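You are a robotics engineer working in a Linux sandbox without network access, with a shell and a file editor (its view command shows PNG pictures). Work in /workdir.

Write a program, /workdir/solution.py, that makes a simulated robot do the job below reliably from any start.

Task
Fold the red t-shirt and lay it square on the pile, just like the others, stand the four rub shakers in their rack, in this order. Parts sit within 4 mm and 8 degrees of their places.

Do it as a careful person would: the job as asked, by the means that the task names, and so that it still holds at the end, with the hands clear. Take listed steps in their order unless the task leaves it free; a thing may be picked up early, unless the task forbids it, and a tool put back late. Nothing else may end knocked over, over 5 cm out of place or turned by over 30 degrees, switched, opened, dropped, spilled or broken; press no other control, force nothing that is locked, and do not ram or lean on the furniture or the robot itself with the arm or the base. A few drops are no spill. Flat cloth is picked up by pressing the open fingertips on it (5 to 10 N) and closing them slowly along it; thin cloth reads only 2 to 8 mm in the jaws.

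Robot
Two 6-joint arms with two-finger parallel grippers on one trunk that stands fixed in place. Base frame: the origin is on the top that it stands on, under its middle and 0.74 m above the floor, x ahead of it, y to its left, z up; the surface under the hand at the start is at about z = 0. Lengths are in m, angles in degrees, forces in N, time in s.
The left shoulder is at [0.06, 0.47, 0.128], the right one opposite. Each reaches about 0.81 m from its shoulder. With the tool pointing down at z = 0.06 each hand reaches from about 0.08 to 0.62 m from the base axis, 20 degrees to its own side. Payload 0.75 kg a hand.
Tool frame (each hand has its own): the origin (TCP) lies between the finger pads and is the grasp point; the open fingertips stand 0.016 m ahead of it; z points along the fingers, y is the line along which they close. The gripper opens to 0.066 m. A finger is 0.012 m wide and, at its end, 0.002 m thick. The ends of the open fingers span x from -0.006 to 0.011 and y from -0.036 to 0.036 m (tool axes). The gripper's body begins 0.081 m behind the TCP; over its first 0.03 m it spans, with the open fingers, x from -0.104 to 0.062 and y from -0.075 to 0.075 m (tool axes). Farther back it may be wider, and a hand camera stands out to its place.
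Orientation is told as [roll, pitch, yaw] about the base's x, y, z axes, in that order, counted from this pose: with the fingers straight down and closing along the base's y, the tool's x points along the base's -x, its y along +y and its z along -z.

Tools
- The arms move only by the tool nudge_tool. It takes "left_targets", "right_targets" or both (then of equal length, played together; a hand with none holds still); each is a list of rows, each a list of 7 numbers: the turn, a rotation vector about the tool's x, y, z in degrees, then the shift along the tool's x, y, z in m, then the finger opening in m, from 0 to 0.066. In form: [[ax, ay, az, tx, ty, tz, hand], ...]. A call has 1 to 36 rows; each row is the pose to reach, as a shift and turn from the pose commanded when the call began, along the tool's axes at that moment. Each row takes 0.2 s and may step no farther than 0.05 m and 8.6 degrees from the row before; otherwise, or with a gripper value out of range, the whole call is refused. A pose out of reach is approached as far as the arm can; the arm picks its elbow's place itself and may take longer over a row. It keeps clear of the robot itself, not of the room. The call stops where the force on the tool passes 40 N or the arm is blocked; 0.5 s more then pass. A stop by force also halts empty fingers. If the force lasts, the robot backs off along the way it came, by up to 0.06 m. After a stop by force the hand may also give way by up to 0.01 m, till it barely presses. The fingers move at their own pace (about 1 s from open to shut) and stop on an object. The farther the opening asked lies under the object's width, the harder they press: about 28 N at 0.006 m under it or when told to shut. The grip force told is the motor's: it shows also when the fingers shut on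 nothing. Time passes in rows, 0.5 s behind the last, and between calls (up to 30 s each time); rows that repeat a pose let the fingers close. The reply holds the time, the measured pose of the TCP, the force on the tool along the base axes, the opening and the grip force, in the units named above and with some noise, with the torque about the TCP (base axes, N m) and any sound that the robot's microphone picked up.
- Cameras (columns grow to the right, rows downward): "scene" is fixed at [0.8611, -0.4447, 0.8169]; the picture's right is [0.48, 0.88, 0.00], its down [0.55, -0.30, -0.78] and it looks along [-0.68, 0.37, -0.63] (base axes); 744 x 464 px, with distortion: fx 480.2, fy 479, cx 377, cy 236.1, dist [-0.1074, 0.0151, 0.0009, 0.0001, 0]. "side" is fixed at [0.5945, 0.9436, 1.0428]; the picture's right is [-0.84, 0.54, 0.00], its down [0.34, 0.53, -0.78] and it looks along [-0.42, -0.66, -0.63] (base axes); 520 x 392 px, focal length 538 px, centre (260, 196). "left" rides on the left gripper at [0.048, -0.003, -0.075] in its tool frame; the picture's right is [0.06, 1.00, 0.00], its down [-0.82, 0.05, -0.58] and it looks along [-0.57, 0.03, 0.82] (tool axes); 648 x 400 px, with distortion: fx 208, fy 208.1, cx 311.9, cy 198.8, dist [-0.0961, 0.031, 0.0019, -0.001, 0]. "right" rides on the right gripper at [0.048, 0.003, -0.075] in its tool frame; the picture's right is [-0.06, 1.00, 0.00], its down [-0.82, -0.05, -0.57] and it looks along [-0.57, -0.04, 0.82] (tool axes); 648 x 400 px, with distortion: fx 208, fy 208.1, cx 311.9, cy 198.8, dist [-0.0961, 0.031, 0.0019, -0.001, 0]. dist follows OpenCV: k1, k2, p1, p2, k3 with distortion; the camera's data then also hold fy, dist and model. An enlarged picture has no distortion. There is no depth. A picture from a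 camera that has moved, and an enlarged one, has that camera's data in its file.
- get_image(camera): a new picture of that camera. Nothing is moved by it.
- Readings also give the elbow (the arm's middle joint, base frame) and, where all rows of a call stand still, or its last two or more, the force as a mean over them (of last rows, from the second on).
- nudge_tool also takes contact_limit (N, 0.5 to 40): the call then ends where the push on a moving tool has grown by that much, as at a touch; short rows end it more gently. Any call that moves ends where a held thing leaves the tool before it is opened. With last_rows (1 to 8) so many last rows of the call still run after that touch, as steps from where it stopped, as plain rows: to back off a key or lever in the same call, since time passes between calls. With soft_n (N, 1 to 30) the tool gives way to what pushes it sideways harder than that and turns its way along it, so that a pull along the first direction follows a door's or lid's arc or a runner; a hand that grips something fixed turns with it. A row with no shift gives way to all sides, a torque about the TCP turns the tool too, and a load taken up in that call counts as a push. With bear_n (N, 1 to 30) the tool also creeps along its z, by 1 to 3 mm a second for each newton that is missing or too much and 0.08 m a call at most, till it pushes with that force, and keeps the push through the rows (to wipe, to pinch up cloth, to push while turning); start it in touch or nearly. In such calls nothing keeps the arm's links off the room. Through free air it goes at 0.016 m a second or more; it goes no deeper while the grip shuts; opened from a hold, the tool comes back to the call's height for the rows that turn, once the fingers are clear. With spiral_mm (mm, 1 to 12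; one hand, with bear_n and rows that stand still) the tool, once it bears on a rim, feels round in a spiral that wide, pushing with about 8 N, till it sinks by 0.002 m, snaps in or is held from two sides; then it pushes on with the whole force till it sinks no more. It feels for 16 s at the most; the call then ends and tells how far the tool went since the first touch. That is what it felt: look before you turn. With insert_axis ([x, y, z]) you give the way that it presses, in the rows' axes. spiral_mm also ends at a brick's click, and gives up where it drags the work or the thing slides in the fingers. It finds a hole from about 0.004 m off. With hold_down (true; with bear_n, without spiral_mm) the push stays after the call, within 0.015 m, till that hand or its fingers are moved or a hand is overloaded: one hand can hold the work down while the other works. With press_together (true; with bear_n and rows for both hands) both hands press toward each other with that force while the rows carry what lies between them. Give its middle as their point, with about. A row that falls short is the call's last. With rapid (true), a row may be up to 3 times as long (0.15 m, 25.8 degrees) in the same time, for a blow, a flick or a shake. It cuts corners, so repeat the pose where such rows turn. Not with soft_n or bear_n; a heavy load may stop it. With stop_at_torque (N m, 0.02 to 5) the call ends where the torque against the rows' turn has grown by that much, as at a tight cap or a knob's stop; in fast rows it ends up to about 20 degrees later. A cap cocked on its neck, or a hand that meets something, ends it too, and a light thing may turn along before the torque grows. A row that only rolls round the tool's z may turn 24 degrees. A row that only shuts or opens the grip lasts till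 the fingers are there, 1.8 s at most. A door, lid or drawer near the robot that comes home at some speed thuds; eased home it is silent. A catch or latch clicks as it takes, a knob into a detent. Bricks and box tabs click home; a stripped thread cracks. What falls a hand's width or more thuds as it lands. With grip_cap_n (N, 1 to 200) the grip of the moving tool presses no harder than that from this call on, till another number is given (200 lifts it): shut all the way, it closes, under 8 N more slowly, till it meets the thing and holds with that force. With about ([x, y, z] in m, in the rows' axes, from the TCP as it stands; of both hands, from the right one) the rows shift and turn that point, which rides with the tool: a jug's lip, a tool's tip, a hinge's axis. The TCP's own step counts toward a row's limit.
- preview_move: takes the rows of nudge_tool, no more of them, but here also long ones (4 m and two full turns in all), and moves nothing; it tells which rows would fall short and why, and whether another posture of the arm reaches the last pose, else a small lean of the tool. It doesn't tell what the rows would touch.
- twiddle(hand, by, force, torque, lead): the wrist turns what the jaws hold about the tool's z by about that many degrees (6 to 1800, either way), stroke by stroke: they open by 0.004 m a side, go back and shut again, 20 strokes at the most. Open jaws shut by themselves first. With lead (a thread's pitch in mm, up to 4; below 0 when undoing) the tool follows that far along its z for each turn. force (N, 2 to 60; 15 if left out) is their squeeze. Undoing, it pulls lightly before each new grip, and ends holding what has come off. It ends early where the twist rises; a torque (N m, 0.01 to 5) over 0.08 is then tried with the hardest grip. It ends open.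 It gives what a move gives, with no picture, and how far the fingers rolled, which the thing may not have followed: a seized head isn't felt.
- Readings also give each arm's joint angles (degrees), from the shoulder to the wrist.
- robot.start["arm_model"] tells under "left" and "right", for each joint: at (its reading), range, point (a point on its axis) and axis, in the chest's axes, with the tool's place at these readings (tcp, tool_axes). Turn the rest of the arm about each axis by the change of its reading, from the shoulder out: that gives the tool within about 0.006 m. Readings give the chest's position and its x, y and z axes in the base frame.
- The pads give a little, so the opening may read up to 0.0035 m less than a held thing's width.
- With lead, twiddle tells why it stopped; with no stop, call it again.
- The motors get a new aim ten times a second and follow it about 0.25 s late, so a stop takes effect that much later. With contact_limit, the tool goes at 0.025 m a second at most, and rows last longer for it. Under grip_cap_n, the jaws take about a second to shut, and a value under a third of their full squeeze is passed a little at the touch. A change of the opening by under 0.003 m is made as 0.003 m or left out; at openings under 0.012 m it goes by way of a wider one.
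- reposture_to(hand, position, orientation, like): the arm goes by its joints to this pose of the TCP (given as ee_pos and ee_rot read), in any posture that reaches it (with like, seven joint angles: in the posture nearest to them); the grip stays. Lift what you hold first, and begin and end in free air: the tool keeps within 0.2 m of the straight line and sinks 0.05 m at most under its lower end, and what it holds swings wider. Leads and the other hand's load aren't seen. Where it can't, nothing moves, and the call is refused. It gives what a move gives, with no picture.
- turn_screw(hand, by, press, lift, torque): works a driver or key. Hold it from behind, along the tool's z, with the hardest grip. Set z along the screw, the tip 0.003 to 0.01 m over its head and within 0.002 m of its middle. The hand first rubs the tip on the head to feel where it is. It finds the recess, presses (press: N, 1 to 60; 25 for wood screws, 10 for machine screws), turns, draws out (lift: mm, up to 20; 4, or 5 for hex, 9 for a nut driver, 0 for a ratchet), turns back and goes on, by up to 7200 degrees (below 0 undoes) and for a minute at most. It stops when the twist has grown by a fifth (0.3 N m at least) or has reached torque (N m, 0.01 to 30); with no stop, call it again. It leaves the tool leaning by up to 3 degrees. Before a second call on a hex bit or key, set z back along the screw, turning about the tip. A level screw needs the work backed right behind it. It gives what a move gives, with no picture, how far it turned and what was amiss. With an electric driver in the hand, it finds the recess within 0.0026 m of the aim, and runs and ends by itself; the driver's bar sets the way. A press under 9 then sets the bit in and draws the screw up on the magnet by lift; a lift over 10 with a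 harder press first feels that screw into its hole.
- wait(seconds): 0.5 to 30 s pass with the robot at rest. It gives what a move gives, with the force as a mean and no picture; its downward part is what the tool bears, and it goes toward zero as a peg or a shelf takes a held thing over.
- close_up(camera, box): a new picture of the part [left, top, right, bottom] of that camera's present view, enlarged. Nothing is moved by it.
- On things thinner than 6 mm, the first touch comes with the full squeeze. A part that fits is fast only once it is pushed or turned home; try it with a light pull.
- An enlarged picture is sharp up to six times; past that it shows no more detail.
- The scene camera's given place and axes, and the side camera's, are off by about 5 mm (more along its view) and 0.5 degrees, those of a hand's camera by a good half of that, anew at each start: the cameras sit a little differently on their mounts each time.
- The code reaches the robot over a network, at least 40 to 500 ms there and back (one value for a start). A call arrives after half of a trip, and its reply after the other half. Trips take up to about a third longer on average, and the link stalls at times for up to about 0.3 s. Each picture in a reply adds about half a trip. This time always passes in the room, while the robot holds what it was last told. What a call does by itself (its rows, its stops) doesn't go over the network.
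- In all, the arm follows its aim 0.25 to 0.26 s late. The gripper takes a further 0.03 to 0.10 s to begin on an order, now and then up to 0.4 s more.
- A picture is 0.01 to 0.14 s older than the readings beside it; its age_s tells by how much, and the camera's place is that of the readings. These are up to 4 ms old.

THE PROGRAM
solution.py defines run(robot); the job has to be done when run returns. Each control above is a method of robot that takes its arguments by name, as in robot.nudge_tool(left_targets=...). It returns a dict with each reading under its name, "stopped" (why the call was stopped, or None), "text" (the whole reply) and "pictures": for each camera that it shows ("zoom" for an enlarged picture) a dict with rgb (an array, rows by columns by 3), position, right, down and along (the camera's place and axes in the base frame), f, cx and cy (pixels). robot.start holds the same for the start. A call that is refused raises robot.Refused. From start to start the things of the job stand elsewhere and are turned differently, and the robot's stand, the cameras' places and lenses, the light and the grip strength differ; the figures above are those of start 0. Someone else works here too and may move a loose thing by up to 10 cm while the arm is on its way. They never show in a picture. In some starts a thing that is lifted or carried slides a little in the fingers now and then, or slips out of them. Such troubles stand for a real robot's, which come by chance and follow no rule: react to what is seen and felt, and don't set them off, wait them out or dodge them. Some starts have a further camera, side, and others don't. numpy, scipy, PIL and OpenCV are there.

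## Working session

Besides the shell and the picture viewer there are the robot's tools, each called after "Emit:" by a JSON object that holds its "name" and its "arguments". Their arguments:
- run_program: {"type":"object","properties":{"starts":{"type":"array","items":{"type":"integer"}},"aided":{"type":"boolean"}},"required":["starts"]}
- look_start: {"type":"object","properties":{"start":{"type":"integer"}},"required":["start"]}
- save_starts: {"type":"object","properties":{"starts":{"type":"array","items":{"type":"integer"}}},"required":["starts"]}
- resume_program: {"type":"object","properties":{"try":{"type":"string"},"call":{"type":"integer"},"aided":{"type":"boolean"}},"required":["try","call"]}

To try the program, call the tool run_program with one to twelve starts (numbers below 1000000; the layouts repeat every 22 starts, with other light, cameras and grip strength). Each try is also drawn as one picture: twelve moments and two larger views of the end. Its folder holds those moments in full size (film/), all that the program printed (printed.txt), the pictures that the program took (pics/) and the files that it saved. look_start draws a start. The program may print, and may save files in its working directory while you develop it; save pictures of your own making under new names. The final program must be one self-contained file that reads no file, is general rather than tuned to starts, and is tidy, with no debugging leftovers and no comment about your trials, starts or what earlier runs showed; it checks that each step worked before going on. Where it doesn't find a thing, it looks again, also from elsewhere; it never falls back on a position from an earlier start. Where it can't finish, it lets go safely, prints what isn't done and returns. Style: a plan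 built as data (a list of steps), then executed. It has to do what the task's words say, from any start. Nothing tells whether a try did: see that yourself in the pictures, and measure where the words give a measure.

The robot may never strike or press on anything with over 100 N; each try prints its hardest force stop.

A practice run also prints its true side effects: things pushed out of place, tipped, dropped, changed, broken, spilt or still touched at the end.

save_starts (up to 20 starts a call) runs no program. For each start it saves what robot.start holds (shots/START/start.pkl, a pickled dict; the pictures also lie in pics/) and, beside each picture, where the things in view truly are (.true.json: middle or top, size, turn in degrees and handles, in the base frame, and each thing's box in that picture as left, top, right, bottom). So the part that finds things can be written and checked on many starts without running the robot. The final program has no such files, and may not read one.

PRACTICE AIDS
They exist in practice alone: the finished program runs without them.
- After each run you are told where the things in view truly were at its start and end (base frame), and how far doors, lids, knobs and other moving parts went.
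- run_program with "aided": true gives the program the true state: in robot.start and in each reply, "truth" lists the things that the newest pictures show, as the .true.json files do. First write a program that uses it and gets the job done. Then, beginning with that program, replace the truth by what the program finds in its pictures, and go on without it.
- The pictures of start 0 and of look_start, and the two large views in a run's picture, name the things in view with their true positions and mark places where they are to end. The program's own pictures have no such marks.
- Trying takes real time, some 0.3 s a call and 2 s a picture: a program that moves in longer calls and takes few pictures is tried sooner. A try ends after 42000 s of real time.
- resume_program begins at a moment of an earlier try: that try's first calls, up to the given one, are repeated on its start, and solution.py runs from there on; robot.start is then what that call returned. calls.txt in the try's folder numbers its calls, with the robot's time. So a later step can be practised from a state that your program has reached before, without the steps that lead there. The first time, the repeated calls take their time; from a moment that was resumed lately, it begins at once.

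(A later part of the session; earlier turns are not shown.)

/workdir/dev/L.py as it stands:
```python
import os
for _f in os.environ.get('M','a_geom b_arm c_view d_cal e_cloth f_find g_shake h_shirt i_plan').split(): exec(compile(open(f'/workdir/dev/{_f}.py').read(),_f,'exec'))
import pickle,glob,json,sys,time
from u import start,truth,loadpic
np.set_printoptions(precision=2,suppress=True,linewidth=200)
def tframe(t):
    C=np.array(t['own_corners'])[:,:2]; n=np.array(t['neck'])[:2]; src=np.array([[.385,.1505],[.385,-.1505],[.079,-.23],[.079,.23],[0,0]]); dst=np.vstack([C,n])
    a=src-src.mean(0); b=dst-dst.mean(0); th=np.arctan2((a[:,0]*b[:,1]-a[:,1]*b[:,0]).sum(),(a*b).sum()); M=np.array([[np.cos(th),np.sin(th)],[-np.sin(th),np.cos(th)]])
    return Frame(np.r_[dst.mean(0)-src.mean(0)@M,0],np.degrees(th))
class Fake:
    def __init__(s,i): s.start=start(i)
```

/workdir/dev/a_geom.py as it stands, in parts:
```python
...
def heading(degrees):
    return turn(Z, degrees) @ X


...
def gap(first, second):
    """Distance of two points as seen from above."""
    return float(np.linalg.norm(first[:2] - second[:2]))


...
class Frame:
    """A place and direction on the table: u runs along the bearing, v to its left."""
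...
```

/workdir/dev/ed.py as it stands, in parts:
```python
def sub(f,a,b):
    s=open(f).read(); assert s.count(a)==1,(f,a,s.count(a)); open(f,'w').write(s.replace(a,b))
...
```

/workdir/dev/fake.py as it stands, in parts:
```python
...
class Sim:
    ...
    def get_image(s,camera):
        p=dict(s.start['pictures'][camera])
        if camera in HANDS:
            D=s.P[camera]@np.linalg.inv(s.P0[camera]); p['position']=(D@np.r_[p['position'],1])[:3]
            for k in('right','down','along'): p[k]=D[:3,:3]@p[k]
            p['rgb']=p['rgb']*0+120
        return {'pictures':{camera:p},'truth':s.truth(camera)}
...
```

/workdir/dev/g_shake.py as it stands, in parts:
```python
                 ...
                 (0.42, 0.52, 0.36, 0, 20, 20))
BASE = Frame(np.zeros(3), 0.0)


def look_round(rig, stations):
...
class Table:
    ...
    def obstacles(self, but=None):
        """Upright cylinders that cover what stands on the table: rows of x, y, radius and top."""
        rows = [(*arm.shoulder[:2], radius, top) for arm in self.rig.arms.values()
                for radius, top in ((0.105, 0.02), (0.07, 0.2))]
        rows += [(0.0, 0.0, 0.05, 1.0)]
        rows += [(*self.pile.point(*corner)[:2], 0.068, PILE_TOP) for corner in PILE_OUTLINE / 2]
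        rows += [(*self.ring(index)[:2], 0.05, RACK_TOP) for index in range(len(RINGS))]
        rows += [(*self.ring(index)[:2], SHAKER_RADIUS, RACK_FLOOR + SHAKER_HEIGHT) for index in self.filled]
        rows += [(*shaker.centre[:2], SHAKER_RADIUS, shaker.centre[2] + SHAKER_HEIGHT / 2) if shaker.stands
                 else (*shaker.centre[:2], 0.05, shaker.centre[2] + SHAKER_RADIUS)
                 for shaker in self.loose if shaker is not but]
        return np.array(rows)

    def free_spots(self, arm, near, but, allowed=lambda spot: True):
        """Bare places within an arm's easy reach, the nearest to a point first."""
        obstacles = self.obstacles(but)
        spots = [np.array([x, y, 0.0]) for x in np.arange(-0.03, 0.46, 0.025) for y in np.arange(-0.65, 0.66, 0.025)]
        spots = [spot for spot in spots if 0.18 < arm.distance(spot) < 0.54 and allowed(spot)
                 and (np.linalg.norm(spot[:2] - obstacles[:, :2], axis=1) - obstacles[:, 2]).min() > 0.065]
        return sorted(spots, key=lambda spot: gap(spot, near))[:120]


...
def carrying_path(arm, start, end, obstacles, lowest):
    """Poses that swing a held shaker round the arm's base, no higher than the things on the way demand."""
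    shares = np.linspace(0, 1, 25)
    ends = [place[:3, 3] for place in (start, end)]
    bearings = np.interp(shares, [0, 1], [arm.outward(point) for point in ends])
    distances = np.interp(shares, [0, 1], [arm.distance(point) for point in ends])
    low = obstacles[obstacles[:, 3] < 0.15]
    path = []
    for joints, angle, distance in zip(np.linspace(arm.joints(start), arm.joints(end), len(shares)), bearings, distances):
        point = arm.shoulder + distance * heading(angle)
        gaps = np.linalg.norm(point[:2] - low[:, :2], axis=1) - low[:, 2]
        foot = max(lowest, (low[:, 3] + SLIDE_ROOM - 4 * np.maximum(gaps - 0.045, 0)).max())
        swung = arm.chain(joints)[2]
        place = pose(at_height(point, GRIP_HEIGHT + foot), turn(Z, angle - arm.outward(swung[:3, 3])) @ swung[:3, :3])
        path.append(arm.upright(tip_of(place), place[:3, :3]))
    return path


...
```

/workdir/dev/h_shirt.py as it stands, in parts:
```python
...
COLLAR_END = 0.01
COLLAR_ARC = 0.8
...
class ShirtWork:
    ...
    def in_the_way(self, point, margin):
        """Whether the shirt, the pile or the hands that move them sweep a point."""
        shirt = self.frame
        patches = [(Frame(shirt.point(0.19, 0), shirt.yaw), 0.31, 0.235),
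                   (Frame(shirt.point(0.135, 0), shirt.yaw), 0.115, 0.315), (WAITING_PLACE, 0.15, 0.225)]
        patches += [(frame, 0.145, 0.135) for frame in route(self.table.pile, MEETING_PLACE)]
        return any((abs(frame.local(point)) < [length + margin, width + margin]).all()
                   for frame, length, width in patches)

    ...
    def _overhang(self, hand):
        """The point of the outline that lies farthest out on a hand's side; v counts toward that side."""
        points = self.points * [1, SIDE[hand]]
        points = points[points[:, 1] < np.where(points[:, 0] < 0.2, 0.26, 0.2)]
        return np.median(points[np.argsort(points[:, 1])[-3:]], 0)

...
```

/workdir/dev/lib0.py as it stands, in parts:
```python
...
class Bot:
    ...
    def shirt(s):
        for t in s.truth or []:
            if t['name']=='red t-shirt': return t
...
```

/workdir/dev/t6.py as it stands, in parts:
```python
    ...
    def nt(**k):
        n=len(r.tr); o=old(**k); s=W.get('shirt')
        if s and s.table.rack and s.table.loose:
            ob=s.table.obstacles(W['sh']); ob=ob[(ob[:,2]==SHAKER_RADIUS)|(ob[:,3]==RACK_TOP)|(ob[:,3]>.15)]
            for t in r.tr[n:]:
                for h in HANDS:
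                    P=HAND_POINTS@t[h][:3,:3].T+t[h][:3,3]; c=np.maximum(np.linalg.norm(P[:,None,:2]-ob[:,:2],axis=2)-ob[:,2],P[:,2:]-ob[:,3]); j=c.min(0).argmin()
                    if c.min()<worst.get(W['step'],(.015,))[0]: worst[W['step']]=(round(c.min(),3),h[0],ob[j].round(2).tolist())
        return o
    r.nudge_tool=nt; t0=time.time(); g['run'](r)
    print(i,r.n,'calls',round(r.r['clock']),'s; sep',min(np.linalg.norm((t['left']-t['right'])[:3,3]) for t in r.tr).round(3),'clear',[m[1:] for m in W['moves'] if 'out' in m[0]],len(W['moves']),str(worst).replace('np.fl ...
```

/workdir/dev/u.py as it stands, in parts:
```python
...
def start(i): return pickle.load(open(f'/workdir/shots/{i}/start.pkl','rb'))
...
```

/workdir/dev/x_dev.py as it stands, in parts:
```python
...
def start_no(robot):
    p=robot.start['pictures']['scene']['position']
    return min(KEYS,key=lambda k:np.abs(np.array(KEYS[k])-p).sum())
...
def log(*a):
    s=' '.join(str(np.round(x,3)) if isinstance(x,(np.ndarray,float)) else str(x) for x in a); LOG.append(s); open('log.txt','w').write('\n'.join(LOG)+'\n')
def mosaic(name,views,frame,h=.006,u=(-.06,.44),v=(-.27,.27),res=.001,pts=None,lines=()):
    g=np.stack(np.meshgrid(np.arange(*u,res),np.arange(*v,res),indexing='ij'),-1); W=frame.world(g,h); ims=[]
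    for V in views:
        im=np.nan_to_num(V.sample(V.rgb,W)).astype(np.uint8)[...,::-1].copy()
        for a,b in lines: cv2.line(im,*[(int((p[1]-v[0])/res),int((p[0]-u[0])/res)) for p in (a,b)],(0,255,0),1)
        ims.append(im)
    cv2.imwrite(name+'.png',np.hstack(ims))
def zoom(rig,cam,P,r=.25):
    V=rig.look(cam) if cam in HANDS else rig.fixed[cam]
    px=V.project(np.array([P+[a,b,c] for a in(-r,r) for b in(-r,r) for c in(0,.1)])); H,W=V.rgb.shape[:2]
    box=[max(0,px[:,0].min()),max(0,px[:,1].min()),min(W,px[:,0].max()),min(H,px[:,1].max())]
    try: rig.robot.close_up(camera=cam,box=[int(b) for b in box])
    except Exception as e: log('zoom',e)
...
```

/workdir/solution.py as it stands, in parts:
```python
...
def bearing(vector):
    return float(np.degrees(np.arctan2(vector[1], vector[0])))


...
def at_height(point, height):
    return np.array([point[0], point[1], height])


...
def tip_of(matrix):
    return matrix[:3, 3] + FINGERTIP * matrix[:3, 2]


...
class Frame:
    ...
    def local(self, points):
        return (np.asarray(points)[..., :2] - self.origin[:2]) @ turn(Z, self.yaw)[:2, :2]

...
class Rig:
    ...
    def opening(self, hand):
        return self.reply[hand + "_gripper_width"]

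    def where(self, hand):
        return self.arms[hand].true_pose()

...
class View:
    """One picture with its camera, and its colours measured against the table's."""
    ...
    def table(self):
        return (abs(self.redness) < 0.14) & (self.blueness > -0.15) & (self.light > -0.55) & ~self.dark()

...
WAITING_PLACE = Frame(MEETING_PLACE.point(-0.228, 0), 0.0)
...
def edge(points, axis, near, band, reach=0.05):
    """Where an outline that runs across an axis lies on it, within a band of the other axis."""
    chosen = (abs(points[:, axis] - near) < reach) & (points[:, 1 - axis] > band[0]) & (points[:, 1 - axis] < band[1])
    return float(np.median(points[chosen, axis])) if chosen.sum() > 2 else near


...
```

```bash
cd /workdir/dev; cat fake.py; cat x_dev.py; cat x9.py; cat ed.py; time python3 -W ignore t6.py 0 2 5 12
```

```text
"kinematic stand-in for the robot: checks row limits, returns the start's pictures"
from L import *
class Sim:
    class Refused(Exception): pass
    def __init__(s,i):
        s.start=start(i); s.start['truth']=truth(i); s.r={k:v for k,v in s.start.items()}; s.n=0; s.rows=0
        s.P={h:pose(s.r[h+'_ee_pos'],Rotation.from_euler('xyz',s.r[h+'_ee_rot'],degrees=True).as_matrix()@FINGERS_DOWN) for h in HANDS}; s.P0=dict(s.P); s.tr=[]
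    def nudge_tool(s,left_targets=None,right_targets=None,**o):
        s.n+=1; P0=dict(s.P); T={h:np.array(t) for h,t in (('left',left_targets),('right',right_targets)) if t is not None}
        for k in range(len(next(iter(T.values())))):
            for h,t in T.items():
                assert 1<=len(t)<=36 and 0<=t[k,6]<=.066
                Q=P0[h]@pose(t[k,3:6],turn(t[k,:3],1)); a=np.linalg.norm(turn_between(s.P[h],Q)); d=np.linalg.norm((Q-s.P[h])[:3,3])
                assert a<8.6 and d<.05,(h,k,a,d)
                s.P[h]=Q; s.r[h+'_gripper_width']=t[k,6] or getattr(s,'held',.003)
            s.rows+=1; s.tr.append(dict(s.P))
        for h in HANDS: s.r[h+'_ee_pos']=s.P[h][:3,3].tolist(); s.r[h+'_ee_rot']=Rotation.from_matrix(s.P[h][:3,:3]@FINGERS_DOWN).as_euler('xyz',degrees=True).tolist()
        s.r['stopped']=None; s.r['clock']=s.rows*.2+s.n*.7; return dict(s.r)
    def wait(s,seconds): return dict(s.r)
    def get_image(s,camera):
        p=dict(s.start['pictures'][camera])
        if camera in HANDS:
            D=s.P[camera]@np.linalg.inv(s.P0[camera]); p['position']=(D@np.r_[p['position'],1])[:3]
            for k in('right','down','along'): p[k]=D[:3,:3]@p[k]
            p['rgb']=p['rgb']*0+120
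        return {'pictures':{camera:p},'truth':s.truth(camera)}
    def truth(s,c):
        s.k=getattr(s,'k',0)+(c=='scene')
        return [dict(t,centre=[min(t['centre'][0],.37),.17,t['centre'][2]]) if 0 else t for t in s.start['truth']]
    def close_up(s,camera,box): return {}
import pickle
KEYS={0: [0.8611, -0.4447, 0.8169], 1: [0.7478, 0.2271, 0.8163], 2: [0.8541, 0.2491, 0.8313], 3: [0.2683, 0.7929, 1.0738], 4: [0.9828, 0.1521, 0.8279], 5: [0.6093, -0.5188, 1.1902], 6: [0.0495, -0.5448, 0.9983], 7: [0.6767, -0.1217, 0.9905], 8: [1.1013, 0.6173, 0.9086], 9: [0.7106, -0.5382, 1.1465], 10: [-0.0473, 0.7638, 1.2941], 11: [0.7795, 0.3854, 0.6086], 12: [1.0785, 0.3218, 0.8714], 13: [0.6958, 0.1759, 0.9681], 14: [0.8486, 0.0836, 0.8948], 15: [0.3443, 0.847, 0.6523], 16: [0.9339, 0.4815, 1.0687], 17: [-0.0033, 0.5659, 0.8991], 18: [0.7715, 0.384, 0.8658], 19: [0.6913, 0.3875, 0.81], 20: [0.5069, 0.4492, 0.9773], 21: [1.0272, 0.0637, 0.7745], 22: [0.7999, 0.1817, 0.9378], 23: [0.2074, -1.2481, 1.2381], 24: [0.7654, 0.2095, 0.9243], 25: [1.0669, 0.2261, 0.9479], 26: [0.9275, 0.2658, 0.8678], 27: [0.5721, -0.3276, 0.8598], 28: [0.6448, -0.2214, 0.9765], 29: [0.5665, 0.3926, 0.9526], 30: [0.0231, -0.8779, 0.8083], 31: [0.7595, -0.2829, 0.7368], 32: [0.5636, 0.5141, 0.9338], 33: [0.6334, 0.3467, 0.8107], 34: [0.804, 0.0475, 0.7408], 35: [0.8356, -0.385, 1.1967], 36: [1.1995, 0.1278, 1.0251], 37: [1.5198, 0.0324, 1.1095], 38: [0.946, 0.1506, 1.2001], 39: [0.8218, 0.1685, 0.7879]}
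def start_no(robot):
    p=robot.start['pictures']['scene']['position']
    return min(KEYS,key=lambda k:np.abs(np.array(KEYS[k])-p).sum())
LOG=[]
def log(*a):
    s=' '.join(str(np.round(x,3)) if isinstance(x,(np.ndarray,float)) else str(x) for x in a); LOG.append(s); open('log.txt','w').write('\n'.join(LOG)+'\n')
def mosaic(name,views,frame,h=.006,u=(-.06,.44),v=(-.27,.27),res=.001,pts=None,lines=()):
    g=np.stack(np.meshgrid(np.arange(*u,res),np.arange(*v,res),indexing='ij'),-1); W=frame.world(g,h); ims=[]
    for V in views:
        im=np.nan_to_num(V.sample(V.rgb,W)).astype(np.uint8)[...,::-1].copy()
        for a,b in lines: cv2.line(im,*[(int((p[1]-v[0])/res),int((p[0]-u[0])/res)) for p in (a,b)],(0,255,0),1)
        ims.append(im)
    cv2.imwrite(name+'.png',np.hstack(ims))
def zoom(rig,cam,P,r=.25):
    V=rig.look(cam) if cam in HANDS else rig.fixed[cam]
    px=V.project(np.array([P+[a,b,c] for a in(-r,r) for b in(-r,r) for c in(0,.1)])); H,W=V.rgb.shape[:2]
    box=[max(0,px[:,0].min()),max(0,px[:,1].min()),min(W,px[:,0].max()),min(H,px[:,1].max())]
    try: rig.robot.close_up(camera=cam,box=[int(b) for b in box])
    except Exception as e: log('zoom',e)
def begin(robot):
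    rig=Rig(robot); rig.fixed={c:View(robot.start['pictures'][c]) for c in rig.fixed_cameras}
    shirt=spot_shirt([View(p,rig.arms.get(c)) for c,p in robot.start['pictures'].items()])
    views=[v for c in CALIBRATION_VIEWS for v in look_from_both_sides(rig,shirt,*c)]
    shirt,q=calibrate(list(rig.arms.values()),views,shirt); log('cal',shirt.origin,shirt.yaw,np.array(q),rig.reply['clock'])
    return rig,shirt
def state(rig,name,**k): pickle.dump(dict(arms={h:dict(a.__dict__) for h,a in rig.arms.items()},**{n:(v.origin,v.yaw) if isinstance(v,Frame) else v for n,v in k.items()}),open(name+'.pkl','wb'))
def tipl(rig,h,f): t=tip_of(rig.where(h)); return np.r_[f.local(t),t[2]]
def over(rig,f,moves,k,zend,look=None):
    "moves: hand->(from,to,R0,R1)"
    paths={}
    for h,(a,b,R0,R1) in moves.items():
        a,b=np.array(a),np.array(b); d=np.linalg.norm(b-a)/2
        paths[h]=[rig.arms[h].upright(f.point(*(a+t*(b-a)),.012+(zend-.012)*t+max(k*d-.006,.012)*(1-abs(2*t-1))),blend(pose(Z,R0),pose(Z,R1),t)[:3,:3]) for t in (.25,.5,.75,1)]
    ok=rig.follow(paths,step=.02); log(' end',ok,[(rig.opening(h),tipl(rig,h,f).round(3).tolist()) for h in moves],'' if ok else rig.reply['text'][:300])
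    if look: look()
    rig.set_grip(list(moves),[.03]); P={}
    for h,(a,b,R0,R1) in moves.items():
        e=paths[h][-1]; t=tip_of(e)+f.world(unit(np.array(b)-a)*.015)-f.point(0,0); P[h]=[rig.arms[h].upright(t,e[:3,:3]),rig.arms[h].upright(t+.06*Z,e[:3,:3])]
    rig.follow(P,step=.02)
def grab(rig,f,T,op):
    ok=pinch(rig,T,op); log('pinch',ok,[(h[0],rig.opening(h),tipl(rig,h,f).round(3).tolist()) for h in T],rig.reply['clock'])
def both(rig,f,u=.19): return look_from_both_sides(rig,f,u,0.0,.42,-90,25,-90)
def park(rig,f,h): s=SIDE[h]; rig.travel({h:rig.arms[h].viewpoint(f.point(.19,0),.42,pointing_down(f.yaw-s*90,25,f.yaw-s*90))})
def spy(cls,name,f):
    old=getattr(cls,name)
    def new(*a,**k):
        r=old(*a,**k); f(r,*a); return r
    setattr(cls,name,new)
def print(*a): log('PRINT',*a)
mm=lambda v:(np.asarray(v)*1000).round().astype(int).tolist()
def fr(f): return mm(f.origin[:2])+[round(float(f.yaw),1)]
def tr(rig,key):
    T=[t for t in rig.robot.get_image(camera='scene').get('truth',[]) if t['name'].startswith(key)]
    return max(T,key=lambda t:t['centre'][2]) if T else None
S=ShirtWork
HEMP=dict(SLEEVE_END=(.116,-.013),SLEEVE_ARC=(-.02,1.1)); ROLL=dict(SLEEVE_END=(.106,-.015)); G1=dict(SHOULDER_GRIP=(.008,.028,.034),SHOULDER_END=.015); G2=dict(SHOULDER_GRIP=(.016,.012,.04),SHOULDER_END=.02)
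P1=((-.14,.10),(-.125,.20),(-.10,.21),(-.06,.225),(-.01,.195),(.04,.145),(.075,.10),(.084,.08))
P2=((-.14,.10),(-.12,.17),(-.085,.19),(-.03,.195),(.02,.17),(.06,.125),(.084,.082))
P3=((-.14,.10),(-.125,.20),(-.11,.235),(-.07,.235),(0,.18),(.055,.125),(.084,.085))
P4=((-.14,.10),(-.125,.20),(-.10,.215),(-.065,.225),(0,.165),(.06,.105),(.084,.08))
V=lambda a,g,p,b,**k:dict(a,**g,CLIMB=globals()[p],P=p,BACK=b,**k)
VAR={0:V(ROLL,G1,'P1',7),22:V(HEMP,G1,'P1',14),2:V(ROLL,G2,'P2',14),24:V(HEMP,G1,'P2',7),6:V(ROLL,G1,'P3',14),28:V(HEMP,G2,'P3',7),7:V(ROLL,G1,'P4',4),29:V(HEMP,G2,'P4',20),
     14:V(ROLL,G1,'P1',10,FOLD_GRIP=(.022,.015,.054)),21:V(HEMP,G1,'P4',10,FOLD_GRIP=(.013,.015,.046))}
def run(robot):
    n=start_no(robot); rig=Rig(robot); rig.fixed={c:View(robot.start['pictures'][c]) for c in rig.fixed_cameras}; table=Table(rig); sw=S(rig,table); pw=PileWork(rig,table); sw.__dict__.update(VAR.get(n,{})); log(n,{k:v for k,v in VAR[n].items() if k!='CLIMB'}); pw.BACK=sw.BACK
    _p=pinch
    def pn(rig,T,*a): r=_p(rig,T,*a); log(' pinch',[(h[0],rig.opening(h),mm(tip_of(rig.where(h))-tip_of(T[h]))) for h in T],rig.reply['clock']); return r
    globals()['pinch']=pn
    spy(Rig,'follow',lambda r,g,*a:r or log('  stop',str(g.reply['stopped'])[:150],[k for k in g.reply if 'reach' in k],[mm(g.where(h)[:3,3]) for h in a[0]]))
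    spy(PileWork,'measure',lambda r,*a:log(' pile',fr(r)))
    spy(S,'_measure_folded',lambda r,w:log(' folded',fr(w.frame),mm([edge(w.points,0,s*.095,(-.06,.06),.03) for s in(-1,1)]),mm([edge(w.points,1,s*.09,(u-.02,u+.02),.04) for s in(1,-1) for u in(-.05,.06)])))
    def st(name): state(rig,name,frame=sw.frame,shape=sw.shape,points=sw.points,pile=table.pile,home=pw.home)
    def truth_now(tag,f):
        T=rig.robot.get_image(camera='scene').get('truth',[]); t=[t for t in T if t['name']=='red t-shirt']; P=sorted([t for t in T if t['name'].startswith('folded')],key=lambda t:-t['centre'][2])
        if P and f is None: f=Frame(at_height(P[0]['centre'],0),P[0]['yaw']-90)
        if t and f: log('T',tag,'corners',mm(f.local(t[0]['corners'])),'hem',mm(f.local(t[0]['own_corners'][:2])),'neck',mm(f.local(t[0]['neck'])),'top',t[0]['top_z'],'slabs',fr(f),[mm(f.local(p['centre'])) for p in P[1:]])
    try:
        sw.find(); table.survey(); log('start',fr(sw.frame),fr(table.pile)); park(rig,sw.frame,'right')
        for h in HANDS: log('side',mm(sw.fold_side(h)))
        mosaic('m1',sw.views,sw.frame); st('s1'); f=sw.frame
        sw.fold_in_half(); truth_now('half',sw.frame); st('s2')
        sw.turn_round(); mosaic('m3',sw.views,WAITING_PLACE,h=.018,u=(-.15,.15)); truth_now('turned',sw.frame); st('s3')
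        rig.rest('right'); pw.fetch(); truth_now('fetched',None); st('s4')
        sw.draw_onto_pile(); rig.rest('right'); pile=table.pile; pw.measure(.065); table.pile=pile
        mosaic('m4',[pw.view],pile,h=.075,u=(-.15,.15)); zoom(rig,'scene',pile.point(0,0),.12); truth_now('laid',None); st('s5')
        pw.slide_back(); log('back',fr(pw.home),fr(table.pile)); mosaic('m5',[pw.view],pw.home,h=.075,u=(-.15,.15)); rig.rest('left'); truth_now('back',None); zoom(rig,'scene',table.pile.point(0,0),.12)
    except Trouble as e: log('TROUBLE',e)
    rig.rest(*HANDS)
def sub(f,a,b):
    s=open(f).read(); assert s.count(a)==1,(f,a,s.count(a)); open(f,'w').write(s.replace(a,b))
def cut(f,a,b,new=''):
    s=open(f).read(); i=s.index(a); j=s.index(b,i) if b else len(s); open(f,'w').write(s[:i]+new+s[j:])
0 220 calls 432 s; sep 0.136 clear [('l', [0.12, 0.26])] 7 {'stand the shakers in the rack': ((-0.002), 'l', [0.0, 0.0, 0.05, 1.0])}
2 221 calls 435 s; sep 0.136 clear [('l', [0.11, 0.21])] 7 {"fold the shirt's left side in": ((0.001), 'l', [0.0, 0.0, 0.05, 1.0]), 'stand the shakers in the rack': ((-0.029), 'l', [0.0, 0.0, 0.05, 1.0])}
5 219 calls 438 s; sep 0.136 clear [('l', [0.15, 0.33])] 7 {"fold the shirt's right side in": ((0.01), 'r', [0.16, -0.19, 0.02, 0.09]), 'stand the shakers in the rack': ((-0.029), 'l', [0.0, 0.0, 0.05, 1.0])}
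12 229 calls 453 s; sep 0.136 clear [('r', [0.1, -0.22]), ('l', [0.19, 0.24])] 8 {'fold the shirt in half': ((-0.0), 'l', [0.0, 0.0, 0.05, 1.0])}
real	0m25.072s
user	0m24.487s
sys	0m0.217s
```

```bash
cd /workdir/dev; python3 - <<'E'
from ed import *
sub('t6.py',"ob[j].round(2).tolist())\n","ob[j].round(2).tolist(),t[h][:3,3].round(2).tolist(),P[c[:,j].argmin()].round(2).tolist(),[f.name for f in __import__('traceback').extract_stack()[-8:-3]])\n")
sub('t6.py',"[m[1:] for m in W['moves'] if 'out' in m[0]]","[m[1:] for m in W['moves']]")
E
python3 -W ignore t6.py 0 2 5 6 8 12 20
```

```text
0 220 calls 432 s; sep 0.136 clear [('l', [0.12, 0.26]), ('r', [0.21, -0.42]), ('r', [0.23, -0.57]), ('l', [0.01, 0.28]), ('r', [0.25, 0.0]), ('l', [0.12, 0.3]), ('r', [0.25, 0.0])] 7 {'stand the shakers in the rack': ((-0.002), 'l', [0.0, 0.0, 0.05, 1.0], [0.07, 0.13, 0.1], [0.04, 0.03, 0.18], ['advance_one', '_shift', 'new', '_fetch', '_carry'])}
2 221 calls 435 s; sep 0.136 clear [('l', [0.11, 0.21]), ('r', [0.2, -0.48]), ('r', [0.2, -0.37]), ('l', [-0.0, 0.2]), ('r', [0.25, 0.0]), ('l', [0.11, 0.34]), ('r', [0.25, 0.0])] 7 {"fold the shirt's left side in": ((0.001), 'l', [0.0, 0.0, 0.05, 1.0], [0.07, 0.13, 0.22], [0.03, 0.04, 0.32], ['side_is_in', '_measure_open', '_look', 'look_from_both_sides', 'travel']), 'stand the shakers in the rack': ((-0.029), 'l', [0.0, 0.0, 0.05, 1.0], [0.05, 0.11, 0.1], [0.02, 0.01, 0.18], ['advance_one', '_shift', 'new', '_fetch', '_carry'])}
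5 219 calls 438 s; sep 0.136 clear [('l', [0.15, 0.33]), ('r', [0.22, -0.4]), ('r', [0.16, -0.19]), ('l', [-0.0, 0.2]), ('r', [0.25, 0.0]), ('l', [0.04, 0.29]), ('r', [0.25, 0.0])] 7 {"fold the shirt's right side in": ((0.01), 'r', [0.16, -0.19, 0.02, 0.09], [0.26, -0.17, 0.01], [0.19, -0.19, 0.08], ['execute', 'new', 'fold_side', '_fold_over', 'pinch']), 'stand the shakers in the rack': ((-0.029), 'l', [0.0, 0.0, 0.05, 1.0], [0.05, 0.11, 0.1], [0.02, 0.01, 0.18], ['advance_one', '_shift', 'new', '_fetch', '_carry'])}
6 221 calls 443 s; sep 0.136 clear [('l', [0.03, 0.22]), ('r', [0.03, -0.32]), ('r', [0.35, -0.42]), ('l', [-0.03, 0.23]), ('r', [0.25, 0.0]), ('l', [0.21, 0.53]), ('r', [0.25, 0.0])] 7 {'stand the shakers in the rack': ((-0.041), 'l', [0.0, 0.0, 0.05, 1.0], [0.04, 0.1, 0.1], [0.01, 0.0, 0.18], ['advance_one', '_shift', 'new', '_fetch', '_carry'])}
8 235 calls 462 s; sep 0.136 clear [('l', [0.05, 0.17]), ('r', [0.19, -0.38]), ('r', [-0.0, -0.3]), ('r', [0.23, -0.54]), ('l', [-0.0, 0.18]), ('r', [0.25, 0.0]), ('l', [0.2, 0.35]), ('r', [0.25, 0.0])] 8 {'fold the shirt in half': ((0.013), 'l', [0.0, 0.0, 0.05, 1.0], [0.14, -0.03, 0.05], [0.06, 0.01, 0.12], ['run', 'new', 'execute', 'fold_in_half', 'pinch']), 'stand the shakers in the rack': ((-0.032), 'l', [0.0, 0.0, 0.05, 1.0], [0.04, 0.11, 0.1], [0.02, 0.01, 0.18], ['advance_one', '_shift', 'new', '_fetch', '_carry'])}
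12 229 calls 453 s; sep 0.136 clear [('r', [0.1, -0.22]), ('l', [0.19, 0.24]), ('r', [0.2, -0.44]), ('r', [0.25, -0.52]), ('l', [0.09, 0.31]), ('r', [0.25, 0.0]), ('l', [0.2, 0.3]), ('r', [0.25, 0.0])] 8 {'fold the shirt in half': ((-0.0), 'l', [0.0, 0.0, 0.05, 1.0], [0.09, 0.02, 0.05], [0.04, 0.02, 0.06], ['new', 'execute', 'fold_in_half', 'pinch', 'settle'])}
20 234 calls 464 s; sep 0.136 clear [('l', [0.03, 0.16]), ('r', [0.07, -0.25]), ('r', [0.04, -0.33]), ('r', [0.25, -0.55]), ('l', [-0.0, 0.2]), ('r', [0.25, 0.0]), ('l', [0.07, 0.27]), ('r', [0.25, 0.0])] 8 {'fold the shirt in half': ((-0.002), 'l', [0.0, 0.0, 0.05, 1.0], [0.09, 0.02, 0.05], [0.03, 0.04, 0.09], ['new', 'execute', 'fold_in_half', 'pinch', 'settle']), 'stand the shakers in the rack': ((-0.029), 'l', [0.0, 0.0, 0.05, 1.0], [0.05, 0.11, 0.1], [0.02, 0.01, 0.18], ['advance_one', '_shift', 'new', '_fetch', '_carry'])}
```

```bash
cd /workdir/dev; python3 - <<'E'
from ed import *
sub('g_shake.py','''        rows += [(0.0, 0.0, 0.05, 1.0)]
''','''        rows += [(*BASE.origin[:2], TRUNK_RADIUS, 1.0)]
''')
sub('g_shake.py','''BASE = Frame(np.zeros(3), 0.0)
''','''BASE = Frame(np.zeros(3), 0.0)
TRUNK_RADIUS = 0.05
''')
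sub('g_shake.py',"np.arange(-0.03, 0.46, 0.025)","np.arange(0.07, 0.46, 0.025)")
sub('g_shake.py','''    """Poses that swing a held shaker round the arm's base, no higher than the things on the way demand."""
''','''    """Poses that swing a held shaker round the arm's base, clear of the trunk
    and no higher than the things on the way demand."""
''')
sub('g_shake.py','''        point = arm.shoulder + distance * heading(angle)
''','''        point = arm.shoulder + distance * heading(angle)
        while gap(point, BASE.origin) < min(0.2, *(gap(end, BASE.origin) - 0.001 for end in ends)):
            point = point - 0.005 * heading(angle)
''')
sub('h_shirt.py',"(Frame(shirt.point(0.135, 0), shirt.yaw), 0.115, 0.315)","(Frame(shirt.point(0.12, 0), shirt.yaw), 0.13, 0.315)")
sub('t6.py',"[m[1:] for m in W['moves']]","[m[1:] for m in W['moves'] if 'out' in m[0]]")
E
python3 -W ignore t6.py $(seq 0 10) > /tmp/o1 & python3 -W ignore t6.py $(seq 11 21) > /tmp/o2; wait; cat /tmp/o1 /tmp/o2
```

```text
0 220 calls 432 s; sep 0.136 clear [('l', [0.12, 0.26])] 7 {}
1 225 calls 445 s; sep 0.136 clear [('r', [0.22, -0.27])] 7 {"fold the shirt's right side in": ((0.004), 'r', [0.32, -0.26, 0.05, 0.03], [0.27, -0.17, 0.02], [0.29, -0.21, 0.03], ['fold_side', '_fold_over', 'pinch', 'approach_cloth', 'travel'])}
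2 221 calls 434 s; sep 0.136 clear [('l', [0.11, 0.21])] 7 {}
3 235 calls 460 s; sep 0.136 clear [('r', [0.13, -0.28]), ('l', [0.22, 0.25])] 8 {}
4 232 calls 455 s; sep 0.136 clear [('r', [0.22, -0.25])] 7 {'stand the shakers in the rack': ((0.014), 'l', [0.06, 0.47, 0.07, 0.2], [0.19, 0.43, 0.07], [0.13, 0.43, 0.15], ['advance_one', '_shift', 'new', '_fetch', 'settle'])}
5 233 calls 462 s; sep 0.136 clear [('l', [0.15, 0.33]), ('r', [0.16, -0.19])] 8 {}
6 229 calls 460 s; sep 0.136 clear [('l', [0.03, 0.22])] 7 {}
7 225 calls 437 s; sep 0.136 clear [('l', [0.12, 0.19])] 7 {"fold the shirt's right side in": ((0.011), 'r', [0.32, -0.36, 0.05, 0.03], [0.26, -0.27, 0.02], [0.29, -0.3, 0.04], ['fold_side', '_fold_over', 'pinch', 'approach_cloth', 'travel'])}
8 235 calls 462 s; sep 0.136 clear [('l', [0.05, 0.17]), ('r', [0.19, -0.38])] 8 {'fold the shirt in half': ((0.013), 'l', [0.0, 0.0, 0.05, 1.0], [0.14, -0.03, 0.05], [0.06, 0.01, 0.12], ['run', 'new', 'execute', 'fold_in_half', 'pinch'])}
9 235 calls 467 s; sep 0.136 clear [('r', [0.14, -0.26]), ('l', [0.33, 0.24])] 8 {}
10 248 calls 477 s; sep 0.136 clear [('l', [0.06, 0.23]), ('l', [0.14, 0.22]), ('r', [0.17, -0.34])] 9 {}
11 232 calls 457 s; sep 0.136 clear [('l', [0.18, 0.34]), ('r', [0.19, -0.27])] 8 {"fold the shirt's right side in": ((0.004), 'r', [0.32, -0.26, 0.05, 0.03], [0.28, -0.17, 0.02], [0.3, -0.2, 0.03], ['fold_side', '_fold_over', 'pinch', 'approach_cloth', 'travel'])}
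12 229 calls 453 s; sep 0.136 clear [('r', [0.1, -0.22]), ('l', [0.19, 0.24])] 8 {'fold the shirt in half': ((-0.0), 'l', [0.0, 0.0, 0.05, 1.0], [0.09, 0.02, 0.05], [0.04, 0.02, 0.06], ['new', 'execute', 'fold_in_half', 'pinch', 'settle'])}
13 226 calls 446 s; sep 0.136 clear [('r', [0.11, -0.19])] 7 {}
14 221 calls 438 s; sep 0.136 clear [('r', [0.16, -0.37])] 7 {}
15 239 calls 473 s; sep 0.136 clear [('r', [0.13, -0.25]), ('l', [0.2, 0.32])] 8 {}
16 218 calls 435 s; sep 0.136 clear [('r', [0.11, -0.26])] 7 {}
17 238 calls 472 s; sep 0.136 clear [('r', [0.11, -0.32]), ('l', [0.12, 0.21]), ('r', [0.23, -0.35])] 9 {}
18 231 calls 457 s; sep 0.136 clear [('l', [0.11, 0.25]), ('r', [0.14, -0.35])] 8 {"fold the shirt's right side in": ((0.005), 'r', [0.27, -0.36, 0.05, 0.03], [0.22, -0.27, 0.02], [0.24, -0.31, 0.03], ['execute', 'new', 'fold_side', '_fold_over', 'pinch']), 'fold the shirt in half': ((0.009), 'l', [0.0, 0.0, 0.05, 1.0], [0.11, 0.01, 0.05], [0.03, 0.05, 0.12], ['new', 'execute', 'fold_in_half', 'pinch', 'settle'])}
19 236 calls 463 s; sep 0.136 clear [('l', [0.09, 0.31]), ('r', [0.21, -0.27])] 8 {}
20 238 calls 472 s; sep 0.136 clear [('l', [0.03, 0.16]), ('r', [0.07, -0.25])] 8 {'fold the shirt in half': ((-0.002), 'l', [0.0, 0.0, 0.05, 1.0], [0.09, 0.02, 0.05], [0.03, 0.04, 0.09], ['new', 'execute', 'fold_in_half', 'pinch', 'settle'])}
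21 233 calls 462 s; sep 0.136 clear [('l', [0.1, 0.26]), ('r', [0.14, -0.32])] 8 {}
```

```bash
cd /workdir/dev; python3 - <<'E'
s=open('x_dev.py').read()
keys=s[s.index('KEYS='):s.index('def begin')]
open('y_log.py','w').write('''

# ======== dev logging
import pickle, traceback
'''+keys+'''
mm=lambda v:(np.asarray(v)*1000).round().astype(int).tolist()
def fr(f): return mm(f.origin[:2])+[round(float(f.yaw),1)] if f else None
W={}
def spy(cls,name,f,pre=None):
    old=cls[name] if isinstance(cls,dict) else getattr(cls,name)
    def new(*a,**k):
        if pre: pre(*a)
        r=old(*a,**k); f(r,*a); return r
    cls.__setitem__(name,new) if isinstance(cls,dict) else setattr(cls,name,new)
_print=print
def print(*a): log('PRINT',round(W['rig'].reply['clock']),*a); _print(*a)
def truths():
    return W['rig'].robot.get_image(camera='scene').get('truth',[]) if 'truth' in W['rig'].robot.start else []
def truth_now(tag,f):
    T=truths(); t=[t for t in T if t['name']=='red t-shirt']; P=sorted([t for t in T if t['name'].startswith('folded')],key=lambda t:-t['centre'][2])
    if P and f is None: f=Frame(at_height(P[0]['centre'],0),P[0]['yaw']-90)
    if t and f: log('T',tag,'corners',mm(f.local(t[0]['corners'])),'hem',mm(f.local(t[0]['own_corners'][:2])),'neck',mm(f.local(t[0]['neck'])),'top',t[0]['top_z'],'slabs',fr(f),[mm(f.local(p['centre'])) for p in P[1:]])
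def made(s,*a,**k): W[type(s).__name__]=s
def rigged(r,s,robot):
    W['rig']=s; s.fixed={c:View(robot.start['pictures'][c]) for c in s.fixed_cameras}
spy(Rig,'__init__',rigged)
for c in (Table,PileWork,ShirtWork,ShakerWork): spy(c,'__init__',lambda r,s,*a:made(s))
spy(ShirtWork,'_look',lambda r,s:W.update(views=r)); spy(PileWork,'look',lambda r,s:W.update(view=r))
G=globals()
spy(G,'calibrate',lambda r,*a:log(' cal',fr(r[0]),np.array(r[1])))
spy(G,'pinch',lambda r,rig,T,*a:log(' pinch',[(h[0],rig.opening(h),mm(tip_of(rig.where(h))-tip_of(T[h]))) for h in T],round(rig.reply['clock'])))
spy(G,'holds_cloth',lambda r,rig,h:r or log('  no cloth',h,rig.opening(h)))
spy(Rig,'follow',lambda r,g,*a:r or log('  stop',str(g.reply['stopped'])[:110],[k for k in g.reply if 'reach' in k],[mm(g.where(h)[:3,3]) for h in a[0]]))
spy(PileWork,'measure',lambda r,s:log(' pile',fr(s.table.pile)))
spy(ShirtWork,'side_is_in',lambda r,s,h:log(' side',h,r,mm(s._overhang(h)),fr(s.frame)))
spy(ShirtWork,'_measure_halved',lambda r,w:log(' halved',fr(w.frame),mm([edge(w.points,0,s*.095,(-.06,.06),.03) for s in(-1,1)]),mm([edge(w.points,1,s*.09,(u-.02,u+.02),.04) for s in(1,-1) for u in(-.05,.06)])))
spy(Table,'survey',lambda r,t:log(' survey',fr(t.pile),fr(t.rack),[mm(s.centre)+([] if s.stands else [round(bearing(s.axis))]) for s in t.loose],t.filled))
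spy(Table,'inspect_rack',lambda r,t:log(' rack',fr(t.rack),t.filled))
spy(ShakerWork,'_take_aim',lambda r,s,h,sh,*a:log(' aim',h,mm(sh.centre),np.round(r[0]),'->',mm(r[1][0].centre),np.round(r[1][1:]),round(s.rig.reply['clock'])))
spy(ShakerWork,'_insert',lambda r,s,h,seat:log(' insert',r,mm(s.rig.where(h)[:3,3]-seat[:3,3])))
def after_step(ok,step):
    rig,sw,t,pw=W['rig'],W['ShirtWork'],W['Table'],W['PileWork']; n=step.name
    log('==',n,ok,round(rig.reply['clock']))
    try:
        pickle.dump(dict(arms={h:dict(a.__dict__) for h,a in rig.arms.items()}),open('arms.pkl','wb'))
        if 'right side' in n: mosaic('m1',W['views'],sw.frame)
        if 'in half' in n: mosaic('m2',W['views'],sw.frame,h=.018,u=(-.15,.15),v=(-.15,.15)); truth_now('half',sw.frame)
        if 'round' in n: mosaic('m3',W['views'],WAITING_PLACE,h=.018,u=(-.15,.15),v=(-.15,.15)); truth_now('turned',sw.frame)
        if 'to the shirt' in n: truth_now('fetched',None)
        if 'lay the' in n: mosaic('m4',[W['view']],t.pile,h=.075,u=(-.15,.15),v=(-.15,.15)); truth_now('laid',None)
        if 'back to' in n: log(' home',fr(pw.home)); mosaic('m5',[W['view']],pw.home or t.pile,h=.075,u=(-.15,.15),v=(-.15,.15)); truth_now('back',None)
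        if 'in the rack' in n: zoom(rig,'scene',t.pile.point(0,0),.12); zoom(rig,'scene',t.rack.point(0,0),.1)
    except Exception: log(traceback.format_exc())
spy(G,'execute',after_step)
_run=run
VAR={}
def run(robot):
    n=start_no(robot); G.update(VAR.get(n,{})); W['n']=n; log(n,VAR.get(n))
    try: _run(robot)
    except Exception: log(traceback.format_exc()); raise
''')
open('z1.py','w').write('''A=dict(COLLAR_ARC=.8,COLLAR_END=.01); B=dict(COLLAR_ARC=1.0,COLLAR_END=.01); C=dict(COLLAR_ARC=1.0,COLLAR_END=.0)
VAR.update({1:A,3:B,5:C,8:A,9:B,10:C,11:A,12:B,13:C,15:A,18:B,20:C})
''')
open('mkf','w').write('''#!/bin/bash
cd /workdir/dev; cat [a-i]_*.py "$@" > ../solution.py; python3 -m py_compile ../solution.py; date
''')
E
chmod +x mkf; ./mkf y_log.py z1.py; cat mm.py
cd /tmp; python3 -W ignore - <<'E'
import sys; sys.path.insert(0,'/workdir/dev')
import os; os.chdir('/workdir/dev')
from fake import *
g={}; exec(open('/workdir/solution.py').read(),g); os.chdir('/tmp'); r=Sim(1)
g['run'](r); print(open('/tmp/log.txt').read())
E
```

```text
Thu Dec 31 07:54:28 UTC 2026
"mm.py RUN m1,m3 scale: mosaics of all starts -> /tmp/a.png"
import cv2,numpy as np,sys,glob,re
runs=sorted(glob.glob(f'/workdir/runs/{sys.argv[1]}_start*'),key=lambda s:int(re.search(r'start(\d+)',s)[1])); k=float(sys.argv[3]); rows=[]
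for name in sys.argv[2].split(','):
    ims=[]
    for r in runs:
        if name[0]=='z':
            fs=sorted(glob.glob(r+'/pics/*zoom.png')); im=cv2.imread(fs[int(name[1:])]) if len(fs)>int(name[1:]) else None
            if im is not None: h,w=im.shape[:2]; im=cv2.resize(im[:,max(0,(w-h)//2):(w+h)//2],(270,270),interpolation=cv2.INTER_AREA)
        else:
            im=cv2.imread(f'{r}/{name}.png')
            if im is not None: w=im.shape[1]//2; im=np.hstack([im[:,w+135:w+270],im[:,270:405]]) if w>300 else im[:,135:405].copy()
        ims.append(im)
    H=max([i.shape[0] for i in ims if i is not None]+[30]); ims=[np.zeros((H,270,3),np.uint8) if i is None else i for i in ims]
    for r,im in zip(runs,ims): cv2.putText(im,r.split('start')[1],(3,20),0,.7,(0,255,255),2)
    rows.append(np.hstack(ims))
cv2.imwrite('/tmp/a.png',cv2.resize(np.vstack(rows),None,fx=k,fy=k,interpolation=cv2.INTER_AREA))
find the shirt: the pictures do not agree on the shirt's outline
find the shirt: the pictures do not agree on the shirt's outline
find the shirt: the pictures do not agree on the shirt's outline
Not done: find the shirt
Not done: find the pile, the rack and the shakers
Not done: stand the shakers out of the way
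Not done: fold the shirt's left side in
Not done: fold the shirt's right side in
Not done: fold the shirt in half
Not done: turn the shirt round
Not done: slide the pile to the shirt
Not done: lay the shirt on the pile
Not done: slide the pile back to its place
Not done: stand the shakers in the rack
1 {'COLLAR_ARC': 0.8, 'COLLAR_END': 0.01}
 cal [147, 42, 3.0] [0. 0.]
PRINT 17 find the shirt: the pictures do not agree on the shirt's outline
 cal [147, 42, 3.0] [0. 0.]
PRINT 37 find the shirt: the pictures do not agree on the shirt's outline
 cal [147, 42, 3.0] [0. 0.]
PRINT 57 find the shirt: the pictures do not agree on the shirt's outline
== find the shirt False 60
PRINT 60 Not done: find the shirt
PRINT 60 Not done: find the pile, the rack and the shakers
PRINT 60 Not done: stand the shakers out of the way
PRINT 60 Not done: fold the shirt's left side in
PRINT 60 Not done: fold the shirt's right side in
PRINT 60 Not done: fold the shirt in half
PRINT 60 Not done: turn the shirt round
PRINT 60 Not done: slide the pile to the shirt
PRINT 60 Not done: lay the shirt on the pile
PRINT 60 Not done: slide the pile back to its place
PRINT 60 Not done: stand the shakers in the rack
```

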